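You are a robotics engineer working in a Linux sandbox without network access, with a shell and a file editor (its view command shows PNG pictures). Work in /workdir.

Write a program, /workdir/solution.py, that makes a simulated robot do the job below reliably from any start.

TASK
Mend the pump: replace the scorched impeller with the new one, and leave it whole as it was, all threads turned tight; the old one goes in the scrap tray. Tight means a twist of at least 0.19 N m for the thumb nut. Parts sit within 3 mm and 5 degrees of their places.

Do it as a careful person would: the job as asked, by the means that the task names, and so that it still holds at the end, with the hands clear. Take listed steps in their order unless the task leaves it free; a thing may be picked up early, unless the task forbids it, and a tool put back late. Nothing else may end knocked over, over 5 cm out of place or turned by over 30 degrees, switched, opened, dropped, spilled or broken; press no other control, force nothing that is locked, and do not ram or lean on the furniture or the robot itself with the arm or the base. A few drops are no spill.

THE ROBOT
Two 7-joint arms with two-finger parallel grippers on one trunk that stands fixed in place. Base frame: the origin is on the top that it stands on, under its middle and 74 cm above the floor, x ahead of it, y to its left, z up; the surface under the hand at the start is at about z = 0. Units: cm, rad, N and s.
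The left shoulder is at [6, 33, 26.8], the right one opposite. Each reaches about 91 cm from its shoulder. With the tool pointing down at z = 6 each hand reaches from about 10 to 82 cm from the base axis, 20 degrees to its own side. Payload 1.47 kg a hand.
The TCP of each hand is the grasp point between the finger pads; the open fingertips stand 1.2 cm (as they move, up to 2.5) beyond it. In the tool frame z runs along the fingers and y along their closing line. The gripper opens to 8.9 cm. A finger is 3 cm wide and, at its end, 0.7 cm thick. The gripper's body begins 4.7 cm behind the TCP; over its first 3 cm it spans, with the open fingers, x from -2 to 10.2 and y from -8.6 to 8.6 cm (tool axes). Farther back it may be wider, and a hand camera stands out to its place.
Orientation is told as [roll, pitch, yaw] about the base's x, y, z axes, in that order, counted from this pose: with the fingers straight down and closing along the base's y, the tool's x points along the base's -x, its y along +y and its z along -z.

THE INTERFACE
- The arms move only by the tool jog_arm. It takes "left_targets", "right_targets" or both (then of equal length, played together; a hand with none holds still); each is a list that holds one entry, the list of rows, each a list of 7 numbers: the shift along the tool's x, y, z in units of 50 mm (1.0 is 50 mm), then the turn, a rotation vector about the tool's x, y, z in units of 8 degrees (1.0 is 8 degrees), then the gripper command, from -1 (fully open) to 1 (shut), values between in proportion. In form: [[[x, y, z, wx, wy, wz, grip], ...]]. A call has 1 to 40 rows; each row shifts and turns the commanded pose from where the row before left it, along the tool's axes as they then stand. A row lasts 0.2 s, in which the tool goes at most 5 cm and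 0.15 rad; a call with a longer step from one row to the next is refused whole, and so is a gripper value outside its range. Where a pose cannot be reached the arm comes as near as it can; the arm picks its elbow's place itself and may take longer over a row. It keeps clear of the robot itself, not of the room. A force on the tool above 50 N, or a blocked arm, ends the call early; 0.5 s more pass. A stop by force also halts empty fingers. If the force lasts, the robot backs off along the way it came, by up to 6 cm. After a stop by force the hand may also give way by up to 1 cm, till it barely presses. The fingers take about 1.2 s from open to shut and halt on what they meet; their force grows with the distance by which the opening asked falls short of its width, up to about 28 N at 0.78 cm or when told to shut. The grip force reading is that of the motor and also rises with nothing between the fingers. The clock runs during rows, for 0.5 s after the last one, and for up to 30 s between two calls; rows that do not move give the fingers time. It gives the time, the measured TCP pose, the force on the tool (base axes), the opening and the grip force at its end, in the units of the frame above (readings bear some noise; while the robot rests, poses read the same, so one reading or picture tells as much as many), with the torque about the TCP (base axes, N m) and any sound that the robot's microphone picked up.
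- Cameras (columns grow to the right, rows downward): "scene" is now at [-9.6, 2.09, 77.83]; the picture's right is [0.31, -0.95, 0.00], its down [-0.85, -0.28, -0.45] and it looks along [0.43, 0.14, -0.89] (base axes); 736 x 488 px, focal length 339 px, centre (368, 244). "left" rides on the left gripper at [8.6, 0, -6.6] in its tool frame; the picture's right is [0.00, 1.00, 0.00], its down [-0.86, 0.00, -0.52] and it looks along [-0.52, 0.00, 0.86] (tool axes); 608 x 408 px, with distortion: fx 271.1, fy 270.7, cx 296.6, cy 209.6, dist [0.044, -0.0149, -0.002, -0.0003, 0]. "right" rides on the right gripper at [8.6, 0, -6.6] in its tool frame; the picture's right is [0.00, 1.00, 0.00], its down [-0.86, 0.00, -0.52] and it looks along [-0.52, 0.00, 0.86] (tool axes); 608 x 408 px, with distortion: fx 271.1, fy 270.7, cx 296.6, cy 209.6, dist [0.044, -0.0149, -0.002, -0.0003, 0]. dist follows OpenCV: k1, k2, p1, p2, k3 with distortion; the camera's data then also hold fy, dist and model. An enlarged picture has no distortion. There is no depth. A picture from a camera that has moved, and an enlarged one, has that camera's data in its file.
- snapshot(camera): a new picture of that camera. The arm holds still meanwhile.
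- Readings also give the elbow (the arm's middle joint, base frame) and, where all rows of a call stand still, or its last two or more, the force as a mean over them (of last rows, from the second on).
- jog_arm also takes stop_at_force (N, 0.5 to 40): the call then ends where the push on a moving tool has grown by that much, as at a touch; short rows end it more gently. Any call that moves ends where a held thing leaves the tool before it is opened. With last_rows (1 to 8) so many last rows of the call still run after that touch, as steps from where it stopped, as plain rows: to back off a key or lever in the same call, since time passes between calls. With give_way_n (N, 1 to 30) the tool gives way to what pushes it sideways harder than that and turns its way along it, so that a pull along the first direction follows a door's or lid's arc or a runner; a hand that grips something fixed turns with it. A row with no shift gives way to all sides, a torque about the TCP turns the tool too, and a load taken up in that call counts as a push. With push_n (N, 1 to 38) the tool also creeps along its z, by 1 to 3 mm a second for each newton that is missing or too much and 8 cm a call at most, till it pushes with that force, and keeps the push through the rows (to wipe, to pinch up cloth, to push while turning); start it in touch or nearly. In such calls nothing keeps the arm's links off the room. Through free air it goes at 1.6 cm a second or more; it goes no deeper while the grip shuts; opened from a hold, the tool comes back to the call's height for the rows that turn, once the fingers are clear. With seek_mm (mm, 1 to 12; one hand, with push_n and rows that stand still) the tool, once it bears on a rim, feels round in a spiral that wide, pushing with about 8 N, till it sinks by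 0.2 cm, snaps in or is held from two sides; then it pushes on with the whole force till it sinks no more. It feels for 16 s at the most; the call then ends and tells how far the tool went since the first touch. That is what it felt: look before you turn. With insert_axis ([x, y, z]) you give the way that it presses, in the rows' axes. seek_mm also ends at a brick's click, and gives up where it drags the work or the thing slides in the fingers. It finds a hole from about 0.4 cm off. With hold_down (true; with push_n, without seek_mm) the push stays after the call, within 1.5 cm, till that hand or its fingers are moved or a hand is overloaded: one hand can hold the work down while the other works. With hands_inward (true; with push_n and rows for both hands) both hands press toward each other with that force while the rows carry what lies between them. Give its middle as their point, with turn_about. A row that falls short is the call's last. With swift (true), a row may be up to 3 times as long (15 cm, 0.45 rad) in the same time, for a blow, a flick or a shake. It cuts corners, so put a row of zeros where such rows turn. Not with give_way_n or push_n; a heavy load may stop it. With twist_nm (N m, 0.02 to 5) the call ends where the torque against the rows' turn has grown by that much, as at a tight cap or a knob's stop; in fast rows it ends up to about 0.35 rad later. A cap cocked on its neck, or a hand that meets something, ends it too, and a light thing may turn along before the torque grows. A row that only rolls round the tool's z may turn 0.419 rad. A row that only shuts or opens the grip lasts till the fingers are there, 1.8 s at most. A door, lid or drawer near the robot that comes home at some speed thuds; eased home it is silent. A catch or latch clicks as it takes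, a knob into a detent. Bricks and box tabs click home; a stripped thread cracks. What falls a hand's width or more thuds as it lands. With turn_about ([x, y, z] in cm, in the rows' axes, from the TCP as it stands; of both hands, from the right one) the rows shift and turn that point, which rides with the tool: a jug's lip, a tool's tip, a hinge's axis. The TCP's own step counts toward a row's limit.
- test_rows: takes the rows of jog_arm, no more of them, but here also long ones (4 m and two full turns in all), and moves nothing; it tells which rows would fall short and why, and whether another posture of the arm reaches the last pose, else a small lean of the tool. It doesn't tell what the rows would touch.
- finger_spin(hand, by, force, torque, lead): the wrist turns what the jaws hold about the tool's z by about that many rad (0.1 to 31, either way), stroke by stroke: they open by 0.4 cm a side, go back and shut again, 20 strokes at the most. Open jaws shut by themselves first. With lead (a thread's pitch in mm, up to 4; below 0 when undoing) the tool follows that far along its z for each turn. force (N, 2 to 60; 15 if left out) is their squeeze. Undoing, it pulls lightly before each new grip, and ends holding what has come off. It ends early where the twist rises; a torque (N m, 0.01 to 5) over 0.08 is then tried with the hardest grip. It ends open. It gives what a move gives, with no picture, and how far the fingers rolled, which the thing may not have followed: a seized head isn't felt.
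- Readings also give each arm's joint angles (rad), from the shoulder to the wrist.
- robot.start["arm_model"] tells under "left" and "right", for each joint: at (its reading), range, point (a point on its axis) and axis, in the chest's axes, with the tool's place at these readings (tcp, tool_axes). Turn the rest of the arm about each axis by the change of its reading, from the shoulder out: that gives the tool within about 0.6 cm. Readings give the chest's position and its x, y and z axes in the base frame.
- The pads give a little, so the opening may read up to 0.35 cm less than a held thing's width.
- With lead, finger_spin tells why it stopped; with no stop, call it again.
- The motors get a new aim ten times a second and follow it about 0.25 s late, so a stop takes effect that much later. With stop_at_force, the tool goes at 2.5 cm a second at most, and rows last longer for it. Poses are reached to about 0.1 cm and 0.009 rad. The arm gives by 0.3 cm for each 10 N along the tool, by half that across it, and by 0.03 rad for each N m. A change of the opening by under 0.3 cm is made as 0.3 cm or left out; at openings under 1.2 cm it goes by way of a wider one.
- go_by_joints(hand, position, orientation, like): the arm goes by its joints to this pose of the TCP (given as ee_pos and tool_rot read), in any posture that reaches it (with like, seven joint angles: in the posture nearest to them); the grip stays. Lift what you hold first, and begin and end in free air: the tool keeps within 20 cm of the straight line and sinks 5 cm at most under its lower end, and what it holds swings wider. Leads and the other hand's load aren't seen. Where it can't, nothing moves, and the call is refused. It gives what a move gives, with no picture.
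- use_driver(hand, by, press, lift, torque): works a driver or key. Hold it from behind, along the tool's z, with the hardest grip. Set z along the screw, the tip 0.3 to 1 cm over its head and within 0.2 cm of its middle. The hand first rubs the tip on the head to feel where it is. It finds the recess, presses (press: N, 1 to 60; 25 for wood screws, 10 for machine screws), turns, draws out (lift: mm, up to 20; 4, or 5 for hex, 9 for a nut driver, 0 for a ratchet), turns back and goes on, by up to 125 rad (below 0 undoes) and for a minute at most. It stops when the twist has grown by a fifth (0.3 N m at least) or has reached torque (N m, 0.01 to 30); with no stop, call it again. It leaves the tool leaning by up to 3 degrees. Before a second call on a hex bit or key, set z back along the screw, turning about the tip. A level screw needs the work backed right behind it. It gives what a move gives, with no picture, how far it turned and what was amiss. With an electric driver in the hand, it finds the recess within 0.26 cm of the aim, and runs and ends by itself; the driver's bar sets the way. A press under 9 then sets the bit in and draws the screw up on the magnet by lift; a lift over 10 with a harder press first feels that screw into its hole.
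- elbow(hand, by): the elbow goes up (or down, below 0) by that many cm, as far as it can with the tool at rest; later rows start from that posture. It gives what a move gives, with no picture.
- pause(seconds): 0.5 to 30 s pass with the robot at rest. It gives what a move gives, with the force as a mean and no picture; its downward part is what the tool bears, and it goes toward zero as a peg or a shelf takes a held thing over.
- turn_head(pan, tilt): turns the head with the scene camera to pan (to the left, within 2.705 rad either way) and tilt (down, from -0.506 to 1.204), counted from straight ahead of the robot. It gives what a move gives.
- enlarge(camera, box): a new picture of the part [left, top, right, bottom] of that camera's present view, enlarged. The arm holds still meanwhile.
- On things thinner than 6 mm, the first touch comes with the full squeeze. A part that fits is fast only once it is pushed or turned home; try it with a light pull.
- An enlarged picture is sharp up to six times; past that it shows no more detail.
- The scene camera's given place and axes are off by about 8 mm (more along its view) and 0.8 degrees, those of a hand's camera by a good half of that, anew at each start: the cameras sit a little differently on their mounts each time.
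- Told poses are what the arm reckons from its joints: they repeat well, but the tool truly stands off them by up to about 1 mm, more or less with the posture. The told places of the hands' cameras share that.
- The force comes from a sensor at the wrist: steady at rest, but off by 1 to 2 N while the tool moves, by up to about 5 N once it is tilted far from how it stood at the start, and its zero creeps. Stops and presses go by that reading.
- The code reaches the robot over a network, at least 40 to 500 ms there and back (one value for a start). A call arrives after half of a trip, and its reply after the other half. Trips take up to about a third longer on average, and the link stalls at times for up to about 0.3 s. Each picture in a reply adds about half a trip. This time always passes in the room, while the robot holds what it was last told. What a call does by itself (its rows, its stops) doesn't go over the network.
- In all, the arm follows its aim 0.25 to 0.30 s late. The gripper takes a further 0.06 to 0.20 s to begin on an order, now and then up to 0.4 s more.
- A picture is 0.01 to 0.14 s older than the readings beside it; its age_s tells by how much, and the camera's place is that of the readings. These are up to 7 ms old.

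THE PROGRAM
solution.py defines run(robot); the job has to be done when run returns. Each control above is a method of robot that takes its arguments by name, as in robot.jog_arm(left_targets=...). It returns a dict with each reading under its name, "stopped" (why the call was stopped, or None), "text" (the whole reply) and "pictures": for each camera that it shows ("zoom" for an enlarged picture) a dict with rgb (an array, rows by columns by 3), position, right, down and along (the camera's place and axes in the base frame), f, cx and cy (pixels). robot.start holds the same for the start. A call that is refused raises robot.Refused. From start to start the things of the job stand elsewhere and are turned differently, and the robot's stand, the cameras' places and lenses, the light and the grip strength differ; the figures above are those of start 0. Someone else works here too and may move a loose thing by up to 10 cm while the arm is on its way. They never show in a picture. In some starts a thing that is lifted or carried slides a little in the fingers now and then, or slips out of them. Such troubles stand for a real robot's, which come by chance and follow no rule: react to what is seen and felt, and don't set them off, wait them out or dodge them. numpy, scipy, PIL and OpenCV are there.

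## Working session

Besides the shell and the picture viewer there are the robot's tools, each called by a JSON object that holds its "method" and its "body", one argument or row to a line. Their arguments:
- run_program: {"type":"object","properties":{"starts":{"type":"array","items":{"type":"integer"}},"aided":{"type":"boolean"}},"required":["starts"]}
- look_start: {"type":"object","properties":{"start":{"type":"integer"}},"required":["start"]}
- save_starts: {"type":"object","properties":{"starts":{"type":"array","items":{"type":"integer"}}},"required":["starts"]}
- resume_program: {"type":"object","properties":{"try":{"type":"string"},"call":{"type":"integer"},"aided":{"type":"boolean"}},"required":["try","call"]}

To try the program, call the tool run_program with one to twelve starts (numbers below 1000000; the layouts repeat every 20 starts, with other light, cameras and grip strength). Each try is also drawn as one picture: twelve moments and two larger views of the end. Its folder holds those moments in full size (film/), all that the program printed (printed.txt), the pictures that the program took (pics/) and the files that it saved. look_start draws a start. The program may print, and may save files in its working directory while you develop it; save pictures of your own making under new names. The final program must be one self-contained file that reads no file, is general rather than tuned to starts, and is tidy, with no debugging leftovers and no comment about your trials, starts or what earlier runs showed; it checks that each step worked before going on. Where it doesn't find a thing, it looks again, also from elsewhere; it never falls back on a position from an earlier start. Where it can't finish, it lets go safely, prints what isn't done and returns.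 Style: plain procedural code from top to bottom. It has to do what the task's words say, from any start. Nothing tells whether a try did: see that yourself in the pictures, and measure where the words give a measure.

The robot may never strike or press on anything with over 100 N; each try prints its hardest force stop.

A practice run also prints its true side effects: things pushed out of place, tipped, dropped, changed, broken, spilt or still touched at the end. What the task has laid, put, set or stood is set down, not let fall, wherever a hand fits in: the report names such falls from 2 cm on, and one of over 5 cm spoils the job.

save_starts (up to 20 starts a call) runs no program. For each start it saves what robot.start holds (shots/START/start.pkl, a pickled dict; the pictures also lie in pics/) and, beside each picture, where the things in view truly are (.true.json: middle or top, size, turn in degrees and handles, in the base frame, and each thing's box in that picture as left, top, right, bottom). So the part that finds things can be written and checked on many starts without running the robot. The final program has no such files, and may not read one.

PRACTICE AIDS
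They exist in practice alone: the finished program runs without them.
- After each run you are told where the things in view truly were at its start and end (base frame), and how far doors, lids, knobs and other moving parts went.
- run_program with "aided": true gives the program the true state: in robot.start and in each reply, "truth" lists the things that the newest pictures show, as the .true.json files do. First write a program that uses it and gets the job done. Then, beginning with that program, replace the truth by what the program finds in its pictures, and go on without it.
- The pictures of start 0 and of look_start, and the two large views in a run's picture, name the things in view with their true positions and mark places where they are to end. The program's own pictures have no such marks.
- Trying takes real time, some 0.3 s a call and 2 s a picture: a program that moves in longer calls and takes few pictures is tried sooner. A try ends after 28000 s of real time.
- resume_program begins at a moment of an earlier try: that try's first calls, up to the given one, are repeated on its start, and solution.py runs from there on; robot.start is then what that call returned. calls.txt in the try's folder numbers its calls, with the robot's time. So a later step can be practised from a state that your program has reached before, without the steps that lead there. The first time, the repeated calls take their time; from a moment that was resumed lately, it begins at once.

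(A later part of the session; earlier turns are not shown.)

```bash
cd /workdir/dev; cat src/30_vision.py src/40_room.py
```

```text
# ---------------------------------------------------------------- pictures

def make_view(camera, picture):
    return SimpleNamespace(
        camera=camera, rgb=np.asarray(picture["rgb"], np.float32), origin=np.array(picture["position"], float),
        axes=np.array([picture["right"], picture["down"], picture["along"]], float).T,
        f=picture["f"], centre=np.array([picture["cx"], picture["cy"]]) - 0.5)


def project(view, mount, points):
    """Pixels of points; mount corrects the camera's given place and axes."""
    axes = view.axes @ Rotation.from_rotvec(mount[3:6]).as_matrix()
    local = (points - view.origin - view.axes @ mount[:3]) @ axes
    return view.centre + view.f * local[..., :2] / np.maximum(local[..., 2:], 0.01)


def look(job, camera, point=None, span=None):
    """An undistorted picture: of span cm round a point, or of all that the camera sees."""
    whole = SimpleNamespace(**vars(job.first_view[camera]))
    size = np.array(whole.rgb.shape[1::-1])
    box = np.array([[0, 0], size])
    if point is not None:
        if camera in HANDS:
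            (place, axes), (first_place, first_axes) = measured_pose(job, camera), job.first_pose[camera]
            whole.origin = place + axes @ first_axes.T @ (whole.origin - first_place)
            whole.axes = axes @ first_axes.T @ whole.axes
        depth = max((point - whole.origin) @ whole.axes[:, 2], 1.0)
        half = size / 2 * np.clip(whole.f * span / depth / size[1], 1 / 6, 1)
        middle = np.clip(project(whole, job.mount[camera], point), half, size - half)
        box = np.array([middle - half, middle + half])
    reply = call(job, "enlarge", camera=camera, box=[int(round(edge)) for edge in box.ravel()])
    return make_view(camera, reply["pictures"]["zoom"])


def sample(image, pixels, outside=0.0):
    grid = np.clip(pixels, -9, 9999).astype(np.float32).reshape(len(pixels), -1, 2)
    values = cv2.remap(image, grid[..., 0], grid[..., 1], cv2.INTER_LINEAR, borderValue=[outside] * 4)
    return values.reshape(pixels.shape[:-1] + image.shape[2:])


def tones(view):
    """Redness, yellowness and brightness, as logarithms."""
    red, green, blue = cv2.split(np.log(cv2.GaussianBlur(view.rgb, (0, 0), 0.8) + 4))
    return cv2.merge([red - green, green - blue, green])


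def learn_wood(job, view):
    """The bench top's colour is this camera's standard for all other colours."""
    seen = sample(tones(view), project(view, job.mount[view.camera], BENCH[80:190:2, ::2]), np.nan)
    seen = seen[np.isfinite(seen).all(-1)]
    warm = seen[(seen[:, 1] > np.percentile(seen[:, 1], 80) - 0.15)]
    job.wood[view.camera] = np.median(warm, axis=0)


def colours(job, view, points):
    """For each colour, where the view shows it at these points."""
    seen = sample(tones(view), project(view, job.mount[view.camera], points), np.nan)
    red, yellow, light = np.moveaxis(seen - job.wood[view.camera], -1, 0)
    return {"wood": (np.abs(red) < 0.09) & (yellow > -0.15) & (yellow < 0.22) & (light > -1.2),
            "grey": (yellow < -0.13) & (red < 0.03) & (light > -0.9),
            "black": (yellow < -0.1) & (red < 0.03) & (light < 0),
            "brown": (red > 0.09) & (yellow < 0.35),
            "gold": yellow > 0.35}


def disc(radius):
    steps = np.arange(-int(radius / CELL), int(radius / CELL) + 1) * CELL
    return np.hypot(*np.meshgrid(steps, steps)) <= radius


def disc_mean(mask, radius):
    return cv2.filter2D(mask.astype(np.float32), -1, disc(radius) / disc(radius).sum())


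def colour_share(job, view, colour, middle, radius):
    """How much of a level disc shows that colour."""
    points = ring_points([(*middle, radius * share) for share in (0.4, 0.7, 1.0)], 24)
    return colours(job, view, points)[colour].mean()


def patch_scores(mask, radius):
    """How well each cell lies in a round patch of that radius with none of the like around it."""
    inner, outer = radius + 0.8, radius + 2.0
    around = (disc_mean(mask, outer) * outer ** 2 - disc_mean(mask, inner) * inner ** 2) / (outer ** 2 - inner ** 2)
    return disc_mean(mask, radius * 0.85) - 1.3 * around


def spot_part(job, view, kind, ground="wood"):
    """Places on the bench where a patch has this kind's colour and size, the likeliest first."""
    seen = colours(job, view, BENCH + [0, 0, kind.height * 0.7])
    scores = patch_scores(seen[kind.colour], kind.radius)
    scores *= np.minimum(3 * disc_mean(seen[ground], kind.radius + 2), 1)
    scores = cv2.GaussianBlur(scores, (0, 0), 1.5)
    cells = np.argwhere((scores == maximum_filter(scores, 13)) & (scores > 0.35))
    return [BENCH[i, j] for i, j in sorted(cells, key=lambda cell: -scores[tuple(cell)])]


def spot_lying_nut(job, view, near):
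    """The middle of the knob and the heading of the shank of a nut on its side, or None."""
    plane = at_height(near, KINDS["nut"].radius) + 0.4 * (BENCH[:100, :100] - BENCH[50, 50])
    patches, count = label(binary_fill_holes(binary_closing(colours(job, view, plane)["gold"], iterations=3)))
    for index in range(1, count + 1):
        points = plane[patches == index]
        if 450 < len(points) < 950:
            spread = (points - points.mean(0))[:, :2]
            (narrow, long), axes = np.linalg.eigh(np.cov(spread.T))
            shank = axes[:, 1] * np.sign(((spread @ axes[:, 1]) ** 3).mean())
            trace("lying", len(points), long / narrow, ((spread @ shank) ** 3).mean())
            if 1.9 < long / narrow < 3.5:
                return points.mean(0) - 0.7 * at_height(shank, 0), math.degrees(math.atan2(*shank[::-1]))
    return None


def spot_pump(job, view):
    """Middle and yaw of the likeliest triangle of brass knobs, or None."""
    knobs = patch_scores(colours(job, view, BENCH + [0, 0, 12.9])["gold"], 1.25)
    knobs = maximum_filter(disc_mean(knobs, 0.5), 3)
    best, found = 0.0, None
    for yaw in range(0, 120, 4):
        shifts = [np.rint(-STUD_RADIUS / CELL * heading(yaw + turn)[:2]).astype(int) for turn in (0, 120, 240)]
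        three = np.array([np.roll(knobs, shift, (0, 1)) for shift in shifts])
        scores = cv2.GaussianBlur((three.mean(0) + three.min(0) - np.maximum(knobs, 0)) / 2, (0, 0), 1)
        if scores.max() > max(best, 0.35):
            best, found = scores.max(), (BENCH.reshape(-1, 3)[scores.argmax()], yaw)
    return found


def spot_tray(job, view):
    """Middle and yaw of the yellow tray, or None unless the view shows nearly all of it."""
    mask = colours(job, view, BENCH + [0, 0, 2.0])["gold"]
    mask = binary_opening(binary_fill_holes(binary_closing(mask, disc(0.4))), disc(1.6))
    patches, count = label(mask)
    for index in range(1, count + 1):
        cells = np.argwhere(patches == index).astype(np.float32)
        middle, sides, angle = cv2.minAreaRect(cells)
        short, long = sorted(np.array(sides) * CELL)
        if 9.5 < short < 13.5 and 11.5 < long < 16 and len(cells) > 0.75 * sides[0] * sides[1]:
            return BENCH[0, 0] + at_height(middle, 0) * CELL, angle
    return None


# ---------------------------------------------------------------- fitting round edges

def ring_points(rings, count=48):
    """Points (ring, point, xyz) on level rings given as (x, y, z, radius)."""
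    angles = np.linspace(0, 2 * np.pi, count, endpoint=False)
    circle = np.stack([np.cos(angles), np.sin(angles), 0 * angles], -1)
    rings = np.array(rings, float)
    return rings[:, None, :3] + rings[:, None, 3:] * circle


def part_points(kind, studs=()):
    """A part's round edges about its underside's middle; with studs, the cover's holes as well."""
    holes = [(*stud[:2], 0.5, 0.38) for stud in studs]
    return ring_points([(0, 0, z, radius) for radius, z in kind.rings] + holes)


def pump_points(stud_angles):
    nut, cover = KINDS["nut"], KINDS["cover"]
    knobs = [part_points(nut) + at_height(STUD_RADIUS * heading(angle), nut.seat) for angle in stud_angles]
    return np.concatenate([part_points(cover) + [0, 0, cover.seat]] + knobs)


def posed(points, pose):
    """pose: x, y, z and yaw."""
    return points @ Rotation.from_euler("z", pose[3], degrees=True).as_matrix().T + pose[:3]


def normals(pixels):
    along = np.roll(pixels, -1, -2) - np.roll(pixels, 1, -2)
    return along[..., ::-1] * [1, -1] / np.maximum(np.linalg.norm(along, axis=-1, keepdims=True), 1e-6)


def pixels_per_cm(view, point):
    return view.f / ((point - view.origin) @ view.axes[:, 2])


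def best_match(view, mount, points, pose, reach, heights=(0,), yaws=(0,)):
    """The pose, within reach of the given one, at which most of the rings lie along edges."""
    scale = pixels_per_cm(view, pose[:3] + points[0].mean(0))
    step = max(reach / 22, 1.5 / scale)
    smooth = cv2.GaussianBlur(np.sqrt(view.rgb), (0, 0), 0.6 * step * scale)
    slopes = [cv2.Sobel(smooth, cv2.CV_32F, *order) * step * scale / 8 for order in ((1, 0), (0, 1))]
    steps = step * np.arange(-int(reach / step), int(reach / step) + 1)
    shifts = np.array([(x, y, 0) for x in steps for y in steps if math.hypot(x, y) <= reach])
    best, found = -1.0, None
    for height in heights:
        for yaw in yaws:
            trial = pose + [0, 0, height, yaw]
            across = normals(project(view, mount, posed(points, trial)))[:, ::2, None, :]
            pixels = project(view, mount, posed(points[:, ::2], trial) + shifts[:, None, None])
            dx, dy = (sample(slope, pixels) for slope in slopes)
            on = np.linalg.norm(dx * across[..., 0] + dy * across[..., 1], axis=-1)
            off = np.linalg.norm(dy * across[..., 0] - dx * across[..., 1], axis=-1)
            scores = (np.maximum(on - off, 0) / (on + off + 0.2)).mean((1, 2))
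            if scores.max() > best:
                best, found = scores.max(), trial + [*shifts[scores.argmax()], 0]
    return found


def nearest_edges(view, pixels, window):
    """For each pixel of a ring: the strongest edge across it, its direction and whether there is one."""
    across = normals(pixels)
    offsets = np.arange(-window - 0.5, window + 0.51, 0.25)
    smooth = cv2.GaussianBlur(np.sqrt(view.rgb), (0, 0), 0.8)
    profile = sample(smooth, pixels[..., None, :] + across[..., None, :] * offsets[:, None], np.nan)
    slope = np.linalg.norm(profile[..., 4:, :] - profile[..., :-4, :], axis=-1)
    inside = np.isfinite(slope).all(-1)
    slope, offsets = np.nan_to_num(slope), offsets[2:-2]
    top, strength = slope.argmax(-1), slope.max(-1)
    weights = np.maximum(slope - 0.7 * strength[..., None], 0) * (np.abs(offsets - offsets[top][..., None]) < 1.6)
    shift = (weights * offsets).sum(-1) / (weights.sum(-1) + 1e-9)
    real = inside & (strength > 0.2) & (top > 0) & (top < len(offsets) - 1)
    return pixels + across * shift[..., None], across, real


def fit_edges(views, outline, values, spread, scale):
    """Changes the values, each by about its spread at most, till outline(view, values) lies on
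    the edges. Gives them with the share of the outline that then does."""
    first = np.array(values, float)
    for window in np.maximum(np.array([0.13, 0.1, 0.08]) * scale, [3, 2.5, 2]):
        edges = [nearest_edges(view, outline(view, values), window) for view in views]

        def misfit(change):
            gaps = [((outline(view, first + change * spread) - edge) * across).sum(-1)[real]
                    for view, (edge, across, real) in zip(views, edges)]
            softened = np.concatenate(gaps) / (window / 4)
            return np.concatenate([np.sign(softened) * np.sqrt(np.log1p(softened ** 2)), change])

        values = first + spread * least_squares(misfit, (values - first) / spread, max_nfev=12).x
    gaps = [np.abs(((outline(view, values) - edge) * across).sum(-1))
            for view, (edge, across, _) in zip(views, edges)]
    return values, np.mean([real & (gap < 0.6 * window) for gap, (_, _, real) in zip(gaps, edges)])


def fit_pose(job, view, points, pose, spread):
    mount = job.mount[view.camera]
    return fit_edges([view], lambda view, values: project(view, mount, posed(points, values)),
                     pose, np.maximum(spread, 1e-6), pixels_per_cm(view, pose[:3] + points[0].mean(0)))


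def fit_pump(job, views, middle, yaw):
    """Finds the pump's middle, its studs' angles and the hand camera's true mount, all at once."""
    angles = yaw + np.array([0.0, 120.0, 240.0])
    points = pump_points(angles)
    targets = []
    for view in views:
        pose = best_match(view, job.mount["right"], points[:4], np.array([*middle, 0]), 2.0, (-0.6, 0, 0.6))
        pose = fit_pose(job, view, points[:4], pose, [1, 1, 1, 0])[0]
        targets.append(project(view, job.mount["right"], posed(points[:4], pose)))

    def outline(view, values):
        return project(view, values[:6], pump_points(values[8:]) + at_height(values[6:8], 0))

    def misfit(change):
        gaps = [outline(view, first + change * spread)[:4] - target for view, target in zip(views, targets)]
        return np.concatenate([np.ravel(gaps) / 10, change])

    first = np.array([*job.mount["right"], *middle[:2], *angles])
    spread = np.array([0.3] * 3 + [0.006] * 3 + [1.0] * 2 + [5.0] * 3)
    values = first + spread * least_squares(misfit, 0 * first, loss="soft_l1", f_scale=0.3).x
    for index, angle in enumerate(angles):
        knob = at_height(values[6:8], KINDS["nut"].seat) + STUD_RADIUS * heading(angle)
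        knob = best_match(views[0], values[:6], part_points(KINDS["nut"]), np.array([*knob, 0]), 1.2)
        values[8 + index] = math.degrees(math.atan2(*(knob[:2] - values[6:8])[::-1]))
    return fit_edges(views, outline, values, spread, pixels_per_cm(views[-1], at_height(middle, 12)))


# ---------------------------------------------------------------- room on the bench

def apart(points, middle):
    return np.linalg.norm((np.asarray(points) - middle)[..., :2], axis=-1)


def obstacles(job, ignore=None):
    """(middle, radius, height) of the known things, but for the one ignored."""
    things = [job.pump, job.tray] + [part for part in job.parts if part.where == "bench"]
    return [(thing.place, thing.kind.reach, thing.kind.height)
            for thing in things if thing is not ignore and thing.place is not None]


def add_to_map(job, view):
    """Whatever isn't bare bench or a known thing counts as tall; job.room is the distance from it."""
    job.bare |= colours(job, view, BENCH)["wood"]
    for middle, radius, _ in obstacles(job):
        job.bare |= apart(BENCH, middle) < radius + 1.5
    bare = disc_mean(job.bare, 0.8) > 0.5
    job.room = ((distance_transform_edt(bare) - distance_transform_edt(~bare)) * CELL).astype(np.float32)


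def survey(job, camera):
    """A wide view, which also goes into the map."""
    view = look(job, camera, np.array([24.0, 14.0, 0.0]), 75) if camera == "scene" else look(job, camera)
    if camera not in job.wood:
        learn_wood(job, view)
    add_to_map(job, view)
    return view


def hand_points(opening):
    half = opening / 2
    corners = [(1.5, half, 2.5), (1.5, half + 1.2, 2.5), (2, half + 2.5, -0.5),
               (2, 0, -4.7), (2, 4.3, -4.7), (2, 8.6, -4.7), (4, 0, -7.7), (4, 5, -7.7),
               (3.5, 3.5, -14), (3.5, 3.5, -21), (3.5, 3.5, -28)]
    body = [(x * a, y * b, z) for x, y, z in corners for a in (1, -1) for b in (1, -1)]
    return np.array(body + [(x, y, -4.7) for x in (6, 10.2) for y in (-3, 3)])


def clearance(job, place, axes, opening, ignore):
    """The least sideways gap between the hand at this pose and the things around it."""
    points = place + hand_points(opening) @ axes.T
    gaps = list(sample(job.room, (points - BENCH[0, 0])[:, 1::-1] / CELL))
    for middle, radius, height in obstacles(job, ignore):
        gaps += list(apart(points[points[:, 2] < height + 0.5], middle) - radius)
    return min(gaps)


def grasp_place(kind, base, axes):
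    """The TCP's place to hold a part that stands on base; the pads bear 1.5 cm beyond the TCP."""
    return base + [0, 0, kind.grasp - 1.5] - 1.5 * axes[:, 2]


def choose_yaw(job, hand, kind, stations, lean=0.0, least_gap=-2.0):
    """A yaw at which the hand has room and reach to hold this kind of part at every station, or None.
    A station is (base, thing to ignore, turn added to the yaw). The things' outlines are generous,
    so a gap may be below zero. A strong lean goes sideways, where it can't straighten the wrist."""
    distance, bearing = polar(job, hand, stations[0][0])
    options = []
    for swing in range(-150, 151, 15) if lean < 30 else (-105, -90, -75, 75, 90, 105):
        yaw = swing + bearing - 180
        poses = [(base, ignore, tool_axes(yaw + turn, lean)) for base, ignore, turn in stations
                 if abs(swing_at(job, hand, base, yaw + turn)) <= MAX_SWING]
        if len(poses) == len(stations) and distance < 73 + lean / 3:
            gap = min(clearance(job, grasp_place(kind, base, axes), axes, kind.opening, ignore)
                      for base, ignore, axes in poses)
            if gap > least_gap:
                options.append((min(gap, 3) - abs(swing - present_swing(job, hand)) / 400, yaw))
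    for _, yaw in sorted(options, reverse=True):
        if all(can_reach(job, hand, route(job, hand, grasp_place(kind, base, tool_axes(yaw + turn, lean)), yaw + turn, lean))
               for base, _, turn in stations):
            return yaw
    return None


def free_spots(job, part, hands):
    """Places where the part may be set down and these hands can get at it, the roomiest first."""
    survey(job, "scene")
    gap = np.min([job.room] + [apart(BENCH, middle) - radius for middle, radius, _ in obstacles(job, part)], 0)
    gap -= part.kind.reach
    headroom = np.minimum(job.room, apart(BENCH, job.pump.place) - PUMP_RADIUS)
    merit = 2 * np.minimum(gap, 6) + np.minimum(headroom, 13) - apart(BENCH, job.pump.place) / 8
    usable = (gap > 1) & (BENCH[..., 0] > 8) & (BENCH[..., 0] < 45)
    for hand in hands:
        usable &= np.abs(apart(BENCH, at_height(job.shoulder[hand], 0)) - 45) < 17
    spots = []
    while usable.any() and len(spots) < 12:
        spots.append(BENCH[usable][merit[usable].argmax()])
        usable &= apart(BENCH, spots[-1]) > 4
    return spots


def views_around(job):
    """Wide views from one place after another, for as long as the caller goes on looking."""
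    yield survey(job, "scene")
    for hand, place in LOOKOUTS:
        rest(job, OTHER[hand])
        for swing in (140, -140):
            poses = route(job, hand, place, swing + polar(job, hand, place)[1] - 180)
            if can_reach(job, hand, poses):
                jog(job, hand, rows_through(job, hand, poses))
                yield survey(job, hand)
    for hand in HANDS:
        rest(job, hand)
    yield survey(job, "scene")
```

```bash
cd /workdir/dev; cat src/50_parts.py
```

```text
# ---------------------------------------------------------------- finding, taking and setting down

def outline_of(job, part):
    studs = [nut.home - job.pump.place for nut in job.nuts] if part is job.cover else ()
    return part_points(part.kind, studs)


def sight(job, hand, part, base, reach):
    """Looks for the part standing within reach of base. Gives its pose, or None."""
    kind, points = part.kind, outline_of(job, part)
    view = look(job, hand, base + [0, 0, kind.height * 0.7], 2 * (kind.reach + reach) + 2)
    keyed = part is job.cover
    pose = best_match(view, job.mount[hand], points[:len(kind.rings)], np.array([*base, part.yaw]), reach)
    if keyed:
        pose = best_match(view, job.mount[hand], points[-3:], pose, 0.1, yaws=np.arange(-58, 58.1, 1.0))
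    pose, share = fit_pose(job, view, points, pose, [0.5, 0.5, 0, 3 * keyed])
    colour = colour_share(job, view, kind.colour, pose[:3] + [0, 0, kind.height], kind.radius * 0.7)
    trace("sight", part.name, pose, share, colour)
    return pose if share > 0.5 and (keyed or colour > 0.25) else None


def find_near(job, hand, part, base, reach):
    """Whether the part stands within reach of base; if so, its place is noted."""
    pose = sight(job, hand, part, base, reach)
    if pose is not None:
        part.place, part.yaw = pose[:3], pose[3]
    return pose is not None


def likely_places(job, part):
    """Where the part was last, then where views from ever farther off show something like it."""
    last = job.pump.place if part.place is None else part.place
    if part.place is not None:
        yield last
    nearby = (survey(job, hand) for hand in HANDS if apart(job.aim[hand][0], last) < 10)
    for view in itertools.chain(nearby, views_around(job)):
        places = [place for place in spot_part(job, view, part.kind)
                  if apart(place, job.pump.place) > 5.5
                  and all(apart(place, middle) > radius for middle, radius, _ in obstacles(job, part)[1:])]
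        yield from sorted(places, key=lambda place: apart(place, last) > 12)[:2]


def hover(job, point, wanted):
    """Brings the wanted hand, or else the other one, high over a point. Gives that hand."""
    hand = wanted if 20 < polar(job, wanted, point)[0] < 72 else OTHER[wanted]
    rest(job, OTHER[hand])
    place, swing = at_height(point, TRAVEL_HEIGHT), present_swing(job, hand)
    for swing in (np.clip(swing, -150, 150), math.copysign(150, swing)):
        yaw = swing + polar(job, hand, point)[1] - 180
        if can_reach(job, hand, route(job, hand, place, yaw)):
            break
    travel(job, hand, place, yaw)
    if hand not in job.wood:
        survey(job, hand)
    return hand


def approach(job, part, wanted):
    """Brings a hand close over a part on the bench, if possible the wanted one, upright. Gives that hand."""
    for hand, lean in itertools.product((wanted, OTHER[wanted]), (0, 12, 24)):
        if polar(job, hand, part.place)[0] > 80:
            continue
        rest(job, OTHER[hand])
        if lean:
            rest(job, hand)
        job.opening[hand] = part.kind.opening + (2 if hand == "left" else 0)
        stations = [(part.place, part, 0)]
        if part is job.cover and hand == "right" and not lean:
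            stations.append((part.home, job.pump, -part.yaw))
        yaw = choose_yaw(job, hand, part.kind, stations, lean)
        if yaw is not None and get_to(
                job, hand, grasp_place(part.kind, part.place, tool_axes(yaw, lean)) + [0, 0, 6], yaw, lean):
            if hand not in job.wood:
                survey(job, hand)
            return hand
    raise Unfinished(f"no hand can get at the {part.name}")


def locate(job, part, wanted):
    """Finds a part on the bench from above and notes its place. Gives the hand that saw it."""
    for guess in likely_places(job, part):
        if min(polar(job, hand, guess)[0] for hand in HANDS) > 72:
            continue
        hand = hover(job, guess, wanted)
        part.lies = False
        if find_near(job, hand, part, guess, 2.5):
            return hand
        if any(part is nut for nut in job.nuts):
            found = spot_lying_nut(job, look(job, hand, guess, 12), guess)
            if found is not None:
                part.place, part.yaw, part.lies = *found, True
                return hand
    raise Unfinished(f"the {part.name} was not found")


def holds(job, hand, part):
    return -0.6 < job.now[hand + "_width"] - part.kind.width < 1.4 and job.now[hand + "_finger_force"] > 8


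def close_on(job, hand, part, place=None):
    """Goes down round the part and grips it; notes how it sits in the hand."""
    if place is None:
        place = grasp_place(part.kind, part.place, job.aim[hand][1])
    if not move(job, hand, place, step=1, stop_at_force=5):
        set_fingers(job, hand, 0)
    if not holds(job, hand, part):
        let_go(job, hand, part)
        return False
    place, axes = measured_pose(job, hand)
    part.offset = axes.T @ (part.place - place) * [1, 0, 1]
    part.turn = part.yaw - tool_angles(axes)[0]
    job.held = hand, part
    return True


def let_go(job, hand, part):
    """Opens the fingers and lifts them clear of the part."""
    set_fingers(job, hand, part.kind.opening + 2 * part.lies)
    move(job, hand, job.aim[hand][0] + [0, 0, 6], step=2)
    job.held = None


def still_holds(job, hand, part):
    """If the part has slipped out, it is next sought on the bench under the hand."""
    if holds(job, hand, part):
        return True
    print(f"The {part.name} has slipped out of the hand.")
    part.where, part.place = "bench", at_height(job.aim[hand][0], 0)
    let_go(job, hand, part)
    return False


def pick_up(job, hand, part, place=None):
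    if not close_on(job, hand, part, place):
        return False
    move(job, hand, job.aim[hand][0] + [0, 0, 3], step=1.5)
    return still_holds(job, hand, part)


def stand_up(job, hand, nut):
    """Takes a lying nut with the hand leaning one way and sets it down with the hand leaning the
    other. One that lies awkwardly for that is laid on a free spot instead."""
    knob, shank = nut.place, nut.yaw
    rest(job, hand)
    job.opening[hand] = nut.kind.opening + 2
    for turn, lean in itertools.product((0, 180, 90, -90, 45, -45, 135, -135), (TIPPING_LEAN, 0, 25, 45)):
        axes = tool_axes(shank + turn, lean)
        height = 0.25 - 2.5 * axes[2, 2] + 1.5 * abs(axes[2, 0])
        place = knob + (0.8 if turn % 180 else 0.2) * heading(shank) + (height - knob[2]) / axes[2, 2] * axes[:, 2]
        if (abs(swing_at(job, hand, place, shank + turn)) <= MAX_SWING
                and clearance(job, place, axes, job.opening[hand], nut) > -1.5
                and can_reach(job, hand, route(job, hand, place, shank + turn, lean))):
            break
    else:
        raise Unfinished(f"the {nut.name} lies where the hand has no room to take it")
    trace("stand up", knob, shank, turn, lean)
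    tipping = (turn, lean) == (0, TIPPING_LEAN)
    nut.place = knob + 2.6 * heading(shank) if tipping else at_height(knob, 0)
    if get_to(job, hand, place + [0, 0, 5], shank + turn, lean) and pick_up(job, hand, nut, place):
        set_aside(job, hand, nut, [hand], lean + 90 * tipping, -turn)


def take_from_bench(job, part, wanted):
    """Ends with the part in the wanted hand, held upright; one that lies awkwardly is moved first."""
    for _ in range(8):
        hand = locate(job, part, wanted)
        if part.lies:
            stand_up(job, hand, part)
            continue
        hand = approach(job, part, wanted)
        if find_near(job, hand, part, part.place, 1.5) and pick_up(job, hand, part):
            if hand == wanted and abs(tool_angles(job.aim[hand][1])[1]) < 3:
                return
            set_aside(job, hand, part, {hand, wanted})
    raise Unfinished(f"the {part.name} could not be picked up")


def set_down(job, hand, part, base, yaw, lean):
    """Lowers the held part till it touches, and lets go. False if it slipped or met something."""
    place = base - tool_axes(yaw, lean) @ part.offset
    blocked = not get_to(job, hand, place + [0, 0, 6], yaw, lean)
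    if not blocked and holds(job, hand, part):
        blocked = move(job, hand, place + [0, 0, 1.3], step=1, stop_at_force=5)
    if not still_holds(job, hand, part) or blocked:
        return False
    move(job, hand, place - [0, 0, 0.6], step=0.1, stop_at_force=2)
    part.where, part.place, part.yaw = "bench", base, wrap(yaw + part.turn)
    let_go(job, hand, part)
    return True


def is_bare(job, hand, part, spot, yaw):
    """Whether the bench, seen past the held part from high over the spot, is still bare there."""
    travel(job, hand, at_height(spot, TRAVEL_HEIGHT), yaw)
    share = colour_share(job, survey(job, hand), "wood", spot, part.kind.radius + 0.5)
    trace("bare", spot, share)
    return share > 0.75


def set_aside(job, hand, part, hands, lean=None, next_turn=0):
    """Sets the held part on a free spot that these hands can reach, and sees that it is there.
    next_turn: by how much the hand will be turned when it takes the part again."""
    if lean is None:
        lean = tool_angles(job.aim[hand][1])[1]
    for spot in free_spots(job, part, hands):
        yaw = choose_yaw(job, hand, part.kind, [(spot, part, turn) for turn in {0, next_turn}], lean, 0.5)
        if yaw is None or (abs(lean) < 3 and not is_bare(job, hand, part, spot, yaw)):
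            continue
        if set_down(job, hand, part, spot, yaw, lean) and not part.lies and find_near(job, hand, part, spot, 1.2):
            return
        if job.held is None:
            if lean > 30:
                rest(job, hand)
            locate(job, part, hand)
            return
    raise Unfinished(f"there is no room to set the {part.name} down")
```

```bash
cd /workdir/dev; cat src/60_pump.py src/70_run.py; cat tail.py mkdev.sh resume.sh offl.py
```

```text
# ---------------------------------------------------------------- work on the pump

def find_pump(job):
    """Finds the pump, then measures it and the right hand's camera from several sides."""
    rest(job, "left")
    for view in views_around(job):
        found = spot_pump(job, view)
        if found is None:
            continue
        rest(job, "left")
        travel(job, "right", at_height(found[0], 33), -90, height=33)
        close = spot_pump(job, survey(job, "right"))
        if close is None:
            continue
        middle, views = close[0], []
        for shift, yaw in (([0, 0, 27], -90), ([0, -6.5, 20], -90), ([5, 0, 19], -90),
                           ([0, 0, 18.5], -170), ([0, 0, 18.5], -255)):
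            travel(job, "right", middle + shift, yaw, height=18.5)
            views.append(look(job, "right", middle + [0, 0, 12], 20 if shift[2] > 25 else 14))
        values, share = fit_pump(job, views, *close)
        trace("pump", values, share)
        if share > 0.5:
            break
    else:
        raise Unfinished("the pump was not found")
    job.mount["right"] = values[:6]
    job.pump.place = at_height(values[6:8], 0)
    if view.camera == "scene":
        job.mount["scene"][:3] += view.axes.T @ (job.pump.place - found[0])
    for part in job.parts:
        part.home = at_height(job.pump.place, part.kind.seat)
    for nut, angle in zip(job.nuts, values[8:]):
        nut.home = nut.home + STUD_RADIUS * heading(angle)
    for part in job.parts:
        part.place = part.home if part.where == "pump" else None
    for view in views:
        add_to_map(job, view)
    view = survey(job, "scene")
    job.tray.place, job.tray.yaw = spot_tray(job, view) or (None, 0)
    job.new.place = next(iter(spot_part(job, view, job.new.kind)), None)
    add_to_map(job, view)


def hover_over_home(job, part, yaw=None):
    if yaw is None:
        yaw = choose_yaw(job, "right", part.kind, [(part.home, job.pump, 0)])
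    if yaw is None or not get_to(job, "right", part.home + [0, 0, part.kind.grasp + 6], yaw, height=20):
        raise Unfinished(f"the {part.name}'s place on the pump is out of reach")


def is_home(job, part):
    """Seen at a slant from over its place, a part that sits too high seems shifted."""
    part.yaw = 0.0
    pose = sight(job, "right", part, part.home, 0.8)
    return pose is not None and apart(pose[:3], part.home) < 0.2 and abs(pose[3]) < 4


def lift_off(job, part):
    """Draws the held part up off its shaft or studs."""
    top = at_height(job.aim["right"][0], part.kind.rim + part.kind.grasp + 1.2)
    for _ in range(3):
        if not move(job, "right", top, step=0.4, stop_at_force=12):
            return True
        ease_sideways(job)
    return False


def force(job):
    return np.array(job.now["right_wrist_force"], float)


def ease_sideways(job):
    """Shifts the hand by as much as the side force bends the arm."""
    move(job, "right", job.aim["right"][0] + np.clip(0.015 * at_height(force(job), 0), -0.15, 0.15))


def take_from_pump(job, part):
    rest(job, "left")
    job.opening["right"] = part.kind.opening
    for _ in range(5):
        hover_over_home(job, part)
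        if not is_home(job, part):
            break
        part.where, part.place = "pump", part.home
        if close_on(job, "right", part):
            if not lift_off(job, part):
                raise Unfinished(f"the {part.name} is stuck in the pump")
            part.where = "bench"
            if still_holds(job, "right", part):
                return
    if part.where == "pump":
        raise Unfinished(f"the {part.name} could not be taken off the pump")
    take_from_bench(job, part, "right")


def remove(job, part):
    take_from_pump(job, part)
    set_aside(job, "right", part, ["right"])


def measure_hold(job, part):
    """Sees how far the part has slid down in the fingers, and how the cover is turned in them."""
    place, axes = measured_pose(job, "right")
    yaw = tool_angles(axes)[0]
    base, points = place + axes @ part.offset, outline_of(job, part)
    view = look(job, "right", base + [0, 0, part.kind.height * 0.6], 2 * part.kind.reach + 3)
    pose = best_match(view, job.mount["right"], points, np.array([*base, yaw + part.turn]), 0,
                      heights=np.arange(-1.2, 0.21, 0.04))
    keyed = part is job.cover
    pose, share = fit_pose(job, view, points, pose, [0.05, 0.05, 0.3, 3 * keyed])
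    trace("hold", part.name, axes.T @ (pose[:3] - base), wrap(pose[3] - yaw - part.turn), share)
    if share > 0.5:
        part.offset = part.offset + axes.T @ (pose[:3] - base) * [keyed, 0, 1]
        part.turn = pose[3] - yaw


def held_base(job, part):
    place, axes = measured_pose(job, "right")
    return place + axes @ part.offset


def aim_held(job, part, base, axes):
    """Brings the held part's underside to base, correcting by the measured pose."""
    move(job, "right", base - axes @ part.offset, axes, step=0.5, stop_at_force=5)
    error = at_height(base - held_base(job, part), 0)
    if np.linalg.norm(error) > 0.06:
        move(job, "right", job.aim["right"][0] + error)


def slide_on(job, part, yaw, depth):
    """Lowers the held part over its shaft or studs down to that height, feeling for the way in."""
    kind = part.kind
    if not get_to(job, "right", at_height(part.home, kind.rim + kind.grasp + 3), yaw, height=20.5):
        return False
    for x, y in FEEL_AROUND:
        if not still_holds(job, "right", part):
            return False
        measure_hold(job, part)
        axes = tool_axes(-part.turn if part is job.cover else yaw)
        aim_held(job, part, at_height(part.home, kind.rim + 0.8) + axes @ [x, y, 0], axes)
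        move(job, "right", job.aim["right"][0] - [0, 0, kind.rim + 1.3 - depth], step=0.1, stop_at_force=3)
        slack = 0.25
        trace("down", part.name, (x, y), at_height(held_base(job, part) - part.home, held_base(job, part)[2] - depth), force(job))
        if holds(job, "right", part) and held_base(job, part)[2] > depth + slack:
            if "it sank" in (jog(job, "right", still_rows(job, "right", 10), push_n=6, seek_mm=3) or ""):
                slack = 0.5
            job.aim["right"] = measured_pose(job, "right")
            trace("seek", slack, at_height(held_base(job, part) - part.home, held_base(job, part)[2] - depth), force(job))
        base = held_base(job, part)
        if holds(job, "right", part) and base[2] < depth + slack and apart(base, part.home) < 0.5:
            return True
        if not lift_off(job, part):
            raise Unfinished(f"the {part.name} is stuck in the pump")
    return False


def refit(job, part):
    """Puts the new impeller, the bush or the cover into its place on the pump."""
    for _ in range(5):
        take_from_bench(job, part, "right")
        if part is job.cover:
            yaw = -part.turn
        else:
            yaw = choose_yaw(job, "right", part.kind, [(part.home, job.pump, 0)])
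        if yaw is not None and slide_on(job, part, yaw, part.kind.seat):
            let_go(job, "right", part)
        elif job.held:
            set_aside(job, "right", part, ["right"])
            continue
        hover_over_home(job, part, yaw)
        if is_home(job, part):
            part.where, part.place = "pump", part.home
            return
    raise Unfinished(f"the {part.name} would not go into its place")


# ---------------------------------------------------------------- the thumb nuts

def stroke_range(job, nut):
    """The least yaw and the width of the widest arc through which the hand can turn this nut."""
    if nut.arc is None:
        job.opening["right"] = job.opening["right"] and nut.kind.opening
        place = nut.home + [0, 0, nut.kind.grasp]
        first = polar(job, "right", place)[1] - 180 - MAX_SWING
        yaws = [yaw for yaw in first + np.arange(0, 2 * MAX_SWING + 1, 20)
                if clearance(job, place, tool_axes(yaw), nut.kind.opening, job.pump) > -1
                and can_reach(job, "right", route(job, "right", place, yaw))]
        arc = max(np.split(yaws, np.flatnonzero(np.diff(yaws) > 21) + 1), key=len)
        if len(arc) < 4:
            raise Unfinished(f"the hand has no room to turn the {nut.name}")
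        nut.arc = arc[0], arc[-1] - arc[0]
        trace("arc", nut.name, nut.arc)
    return nut.arc


def roll_to(job, nut, yaw):
    """Rows that roll the hand over this nut to that yaw."""
    return roll_rows(job, "right", present_swing(job, "right") - swing_at(job, "right", nut.home, yaw))


def regrip(job, nut, yaw, rise):
    """Lets go of the nut, rolls back to that yaw and grips again, that far over the nut's seat.
    Gives the wrist's upward force and twist with nothing held."""
    job.opening["right"] = nut.kind.opening
    place = nut.home + [0, 0, nut.kind.grasp + np.clip(rise, 0, THREAD_START - nut.kind.seat)]
    upright = rows_through(job, "right", [(place, tool_axes(tool_angles(job.aim["right"][1])[0]))])
    jog(job, "right", still_rows(job, "right", 1) + upright + roll_to(job, nut, yaw))
    unloaded = force(job)[2], job.now["right_torque"][2]
    set_fingers(job, "right", 0)
    if not holds(job, "right", nut):
        raise Unfinished(f"the {nut.name} is not between the fingers")
    return unloaded


def turn_slowly(job, unloaded, limit, angle):
    """Turns the held nut in small steps, by that angle at most, till its twist at rest reaches
    the limit. Gives the twists felt."""
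    twists = [0.0, 0.0]
    for _ in range(0, int(angle), 3):
        jog(job, "right", roll_rows(job, "right", 3) + still_rows(job, "right", 1))
        twists.append(job.now["right_torque"][2] - unloaded)
        if twists[-1] >= limit:
            break
    trace("twists", np.array(twists[2:]))
    return twists


def is_on_thread(job, unloaded):
    """Tries the held nut with a light pull."""
    place, axes = job.aim["right"]
    pull = rows_through(job, "right", [(place + [0, 0, 0.45], axes)], step=0.25)
    jog(job, "right", pull + still_rows(job, "right", 2))
    trace("pull", force(job), unloaded)
    if force(job)[2] - unloaded > -3.5:
        return False
    move(job, "right", place)
    return True


def undo_nut(job, nut):
    rest(job, "left")
    job.opening["right"] = nut.kind.opening
    least, width = stroke_range(job, nut)
    hover_over_home(job, nut, least)
    unloaded = force(job)[2]
    if not close_on(job, "right", nut):
        raise Unfinished(f"the {nut.name} could not be gripped")
    for turned in np.arange(width, 14 * 360, width):
        jog(job, "right", roll_rows(job, "right", -width))
        if not is_on_thread(job, unloaded) and lift_off(job, nut):
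            break
        unloaded = regrip(job, nut, least, THREAD_PITCH * turned / 360)[0]
    else:
        raise Unfinished(f"the {nut.name} does not come off")
    trace("undone", nut.name, turned / 360)
    nut.where, nut.offset = "bench", np.array([0, 0, nut.kind.grasp])
    if still_holds(job, "right", nut):
        set_aside(job, "right", nut, ["right"])
    else:
        locate(job, nut, "right")


def run_nut_down(job, nut):
    """Starts the nut on its stud and turns it till it bears on the cover."""
    least, width = stroke_range(job, nut)
    for _ in range(5):
        take_from_bench(job, nut, "right")
        if slide_on(job, nut, least + width, THREAD_START):
            break
        if job.held:
            set_aside(job, "right", nut, ["right"])
    else:
        raise Unfinished(f"the {nut.name} would not go onto its stud")
    nut.where, nut.place = "pump", nut.home
    move(job, "right", job.aim["right"][0] - [0, 0, 0.1])
    rise = THREAD_START - nut.kind.seat
    for _ in range(int(16 * 360 / width)):
        swing = present_swing(job, "right")
        stopped = jog(job, "right", roll_to(job, nut, least), twist_nm=0.12)
        rise -= THREAD_PITCH * (swing - present_swing(job, "right")) / 360
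        trace("stroke", rise, force(job), job.now["right_torque"], stopped and stopped[:50])
        unloaded = regrip(job, nut, least + width, rise)[1]
        if stopped and turn_slowly(job, unloaded, SNUG, 24)[-1] >= SNUG:
            break
    else:
        raise Unfinished(f"the {nut.name} turns without getting snug")
    let_go(job, "right", nut)
    if not is_home(job, nut):
        raise Unfinished(f"the {nut.name} did not run down onto the cover")


def tighten_nut(job, nut):
    """Turns the nut till the wrist feels that it is tight."""
    least, width = stroke_range(job, nut)
    job.opening["right"] = nut.kind.opening
    for _ in range(4):
        hover_over_home(job, nut, least + width)
        unloaded = job.now["right_torque"][2]
        if close_on(job, "right", nut):
            twists = turn_slowly(job, unloaded, TIGHT, min(width, 90))
            let_go(job, "right", nut)
            if twists[-1] >= TIGHT or sorted(twists)[-2] >= TIGHT_ENOUGH:
                print(f"The {nut.name} is tight at {max(twists):.2f} N m.")
                return
    raise Unfinished(f"the {nut.name} does not get tight")


# ---------------------------------------------------------------- the scrap tray

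def find_tray(job):
    for view in views_around(job):
        found = spot_tray(job, view)
        if found is not None:
            job.tray.place, job.tray.yaw = found
            add_to_map(job, view)
            return
    raise Unfinished("the scrap tray was not found")


def way_into_tray(job, hand):
    """A place on the tray's floor, with a yaw and a lean, that this hand can reach; or None."""
    corners = [job.tray.place + 2.2 * heading(job.tray.yaw + turn) for turn in (45, 135, 225, 315)]
    handiest = min(corners, key=lambda corner: abs(polar(job, hand, corner)[0] - 45))
    for base, lean in ((job.tray.place, 0), (handiest, 0), (handiest, 15)):
        base = at_height(base, TRAY_FLOOR)
        yaw = choose_yaw(job, hand, job.old.kind, [(base, job.tray, 0)], lean)
        if yaw is not None:
            return base, yaw, lean
    return None


def scrap(job, part):
    """Lays the old impeller in the tray; what the right hand can't reach, the left one takes over."""
    if job.tray.place is None:
        find_tray(job)
    take_from_pump(job, part)
    for _ in range(6):
        if job.held is None:
            take_from_bench(job, part, "right" if polar(job, "right", job.tray.place)[0] < 60 else "left")
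        hand = job.held[0]
        way = way_into_tray(job, hand)
        if way is None:
            set_aside(job, hand, part, HANDS)
            take_from_bench(job, part, OTHER[hand])
            continue
        base, yaw, lean = way
        travel(job, hand, at_height(base, TRAVEL_HEIGHT), yaw, lean)
        view = survey(job, hand)
        trace("tray", hand, way, colour_share(job, view, "gold", base, 2.5))
        if colour_share(job, view, "gold", base, 2.5) < 0.8:
            find_tray(job)
            rest(job, OTHER[hand])
        elif still_holds(job, hand, part):
            set_down(job, hand, part, base, yaw, lean)
        if job.held is None and lies_in_tray(job, hand, part):
            part.where = "tray"
            return
    raise Unfinished("the old impeller could not be laid in the tray")


def lies_in_tray(job, hand, part):
    move(job, hand, at_height(job.aim[hand][0], TRAVEL_HEIGHT))
    view = survey(job, hand)
    tray, places = spot_tray(job, view), spot_part(job, view, part.kind, ground="gold")
    trace("in tray", tray, places)
    return any(apart(place, (tray or [job.tray.place])[0]) < 5.5 for place in places)


# ---------------------------------------------------------------- the job

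def new_part(name, kind, where):
    """where: pump, bench or tray. offset and turn tell how a held part sits in the hand."""
    return SimpleNamespace(name=name, kind=KINDS[kind], where=where, place=None, yaw=0.0,
                           lies=False, home=None, offset=None, turn=0.0, arc=None)


def new_job(robot):
    job = SimpleNamespace(
        robot=robot, now=dict(robot.start), held=None, wood={}, room=None,
        bare=np.zeros(BENCH.shape[:2], bool), mount={camera: np.zeros(6) for camera in (*HANDS, "scene")},
        pump=SimpleNamespace(place=None, kind=SimpleNamespace(reach=PUMP_RADIUS, height=PUMP_HEIGHT)),
        tray=SimpleNamespace(place=None, yaw=0.0, kind=SimpleNamespace(reach=TRAY_RADIUS, height=TRAY_HEIGHT)),
        nuts=[new_part(f"{order} thumb nut", "nut", "pump") for order in ("first", "second", "third")],
        cover=new_part("cover", "cover", "pump"), bush=new_part("thrust bush", "bush", "pump"),
        old=new_part("old impeller", "old impeller", "pump"), new=new_part("new impeller", "new impeller", "bench"))
    job.parts = [*job.nuts, job.cover, job.bush, job.old, job.new]
    models = robot.start["arm_model"]
    job.first_pose = {hand: measured_pose(job, hand) for hand in HANDS}
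    job.first_view = {camera: make_view(camera, picture) for camera, picture in robot.start["pictures"].items()}
    job.aim = dict(job.first_pose)
    job.opening = {hand: FULL_OPENING for hand in HANDS}
    job.shoulder = {hand: np.array(models[hand]["point"][0][:2], float) for hand in HANDS}
    job.wrist_sense = {hand: np.sign(models[hand]["axis"][6][2]) for hand in HANDS}
    return job


def check_pump(job):
    """The nuts can only be this low if the cover under them is fully down."""
    for nut in job.nuts:
        hover_over_home(job, nut, stroke_range(job, nut)[0])
        if not is_home(job, nut):
            raise Unfinished(f"the {nut.name} does not sit in its place")


def clear_hands(job):
    """Sets down what a hand still holds and moves both arms away."""
    try:
        if job.held:
            hand, part = job.held
            if part.where == "bench" and holds(job, hand, part):
                set_aside(job, hand, part, [hand])
            else:
                let_go(job, hand, part)
        for hand in HANDS:
            rest(job, hand)
    except (Unfinished, job.robot.Refused) as trouble:
        print(f"The hands could not be cleared: {trouble}.")


def list_steps(job):
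    return [("find the pump", find_pump),
            *[(f"undo the {nut.name}", undo_nut, nut) for nut in job.nuts],
            *[(f"take off the {part.name}", remove, part) for part in (job.cover, job.bush)],
            ("lay the old impeller in the scrap tray", scrap, job.old),
            *[(f"fit the {part.name}", refit, part) for part in (job.new, job.bush, job.cover)],
            *[(f"run the {nut.name} down", run_nut_down, nut) for nut in job.nuts],
            *[(f"tighten the {nut.name}", tighten_nut, nut) for nut in job.nuts],
            ("check the closed pump", check_pump)]


def run(robot):
    job = new_job(robot)
    steps = list_steps(job)
    for index, (_, step, *parts) in enumerate(steps):
        try:
            step(job, *parts)
        except (Unfinished, robot.Refused) as trouble:
            print(f"Stopped: {trouble}. Not done: " + "; ".join(name for name, *_ in steps[index:]) + ".")
            break
    else:
        print("The pump is mended and the old impeller lies in the scrap tray.")
    clear_hands(job)


# ---- development only
import zlib, base64, builtins, pickle, re, traceback
np.set_printoptions(precision=2, suppress=True, linewidth=250)
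_J = {}
def trace(*a):
    job = _J.get('job')
    with open('log.txt', 'a') as f:
        builtins.print(f"[{_J.get('n',0)} {job.now['time']:.0f}s]" if job else '', *[round(x, 2) if isinstance(x, float) else x for x in a], file=f)
def print(*a):
    trace('PRINT', *a)
    if not re.search('is tight at', a[0]): builtins.print(*[str(x)[:160] for x in a])
_call = call
def call(job, control, **k):
    _J['n'] = _J.get('n', 0) + 1
    r = _call(job, control, **k)
    if r.get('stopped') and not re.search('by as much as was asked|torque grew|it sank', r['stopped']): trace('STOP', r['stopped'][:200])
    for l in r.get('text', '').split('\n'):
        if re.search('sound|thud|crack|click|heard|short', l): trace('TEXT', l[:200])
    return r
_can = can_reach
def can_reach(*a):
    _J['t'] = _J.get('t', 0) + 1; _J['n'] = _J.get('n', 0) + 1
    return _can(*a)
_new_job = new_job
def new_job(robot):
    if 'RESUME' in globals():
        d = pickle.loads(zlib.decompress(base64.b64decode(RESUME[1]))); _J['n'] = d.pop('n')
        _J['job'] = SimpleNamespace(robot=robot, **d)
        for part in d['parts']:
            part.kind = next(k for k in KINDS.values() if k.colour == part.kind.colour and k.seat == part.kind.seat)
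            for k, v in vars(new_part('', 'nut', '')).items():
                if not hasattr(part, k): setattr(part, k, v)
        d['tray'].kind.reach = TRAY_RADIUS
    else: _J['job'] = _new_job(robot)
    return _J['job']
_list = list_steps
def list_steps(job):
    def w(i, name, f):
        def g(job, *p):
            trace('=====', i, name, 'tests', _J.get('t', 0))
            d = {k: v for k, v in vars(job).items() if k != 'robot'}
            d['now'] = {k: v for k, v in job.now.items() if k != 'pictures'}; d['n'] = _J.get('n', 0)
            d['first_view'] = {c: SimpleNamespace(**{**vars(v), 'rgb': np.zeros(v.rgb.shape[:2], bool)}) for c, v in job.first_view.items()}
            open(f'state{i}.pkl', 'wb').write(zlib.compress(pickle.dumps(d)))
            try: return f(job, *p)
            except (Unfinished, job.robot.Refused): raise
            except Exception: trace(traceback.format_exc()); raise
        return g
    return [(n, w(i, n, f), *p) for i, (n, f, *p) in enumerate(_list(job))][RESUME[0] if 'RESUME' in globals() else 0:globals().get('UNTIL', 99)]
_look = look
def look(*a):
    v = _look(*a); _J['pic'] = _J['n']; return v
#!/bin/sh
cd /workdir; cat dev/src/*.py dev/tail.py $1 > solution.py; python -c "import solution" && wc -l solution.py
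#!/bin/sh
# resume.sh rundir step [until]
cd /workdir; python - "$@" <<'P' > /tmp/res.py
import sys,base64,zlib,pickle
b=open(f'/workdir/runs/{sys.argv[1]}/state{sys.argv[2]}.pkl','rb').read()
print(f'RESUME=({sys.argv[2]},{base64.b64encode(b)!r})')
if len(sys.argv)>3: print('UNTIL='+sys.argv[3])
print('resume at call',pickle.loads(zlib.decompress(b))['n'],file=sys.stderr)
P
dev/mkdev.sh /tmp/res.py
import sys,glob,json,types,pickle,time,numpy as np,cv2
src=''.join(open(f).read() for f in sorted(glob.glob('/workdir/dev/src/*.py')))
exec(compile(src,'main','exec'))
def ld(f,camera):
    d=json.load(open(f[:-4]+'.json')); d['rgb']=cv2.imread(f)[:,:,::-1].copy(); v=make_view(camera,d); v.file=f; return v
def newjob(): return SimpleNamespace(mount={c:np.zeros(6) for c in ('scene','left','right')},wood={})
def truths(s):
    T={}
    for f in glob.glob(f'/workdir/shots/{s%20}/**/*.true.json',recursive=True):
        j=json.load(open(f))
        for t in (j if isinstance(j,list) else j.get('things',j.get('truth',[]))): T[t['name']]=t
    return T
def draw(v,px,col=(0,255,0),im=None):
    im=v.rgb.astype(np.uint8).copy() if im is None else im
    for u,w in px.reshape(-1,2):
        if abs(u)<5000 and abs(w)<5000: cv2.circle(im,(int(round(u*16)),int(round(w*16))),10,col,-1,cv2.LINE_AA,4)
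    return im
def sheet(ims,cols,out='/tmp/a.png',sc=1):
    ims=[cv2.resize(i,(int(608*sc),int(410*sc)),interpolation=cv2.INTER_AREA) for i in ims]
    while len(ims)%cols: ims.append(np.zeros_like(ims[0]))
    cv2.imwrite(out,np.vstack([np.hstack(ims[i:i+cols]) for i in range(0,len(ims),cols)])[:,:,::-1])
import zlib
def state(run,i):
    d=glob.glob(f'/workdir/runs/{run}*')[0]; return SimpleNamespace(**pickle.loads(zlib.decompress(open(f'{d}/state{i}.pkl','rb').read())))
def pic(run,n,camera='right'): return ld(glob.glob(f'/workdir/runs/{run}*/pics/{n:03d}_zoom.png')[0],camera)
def trace(*a): print(*a)
np.set_printoptions(precision=2,suppress=True,linewidth=200)
```

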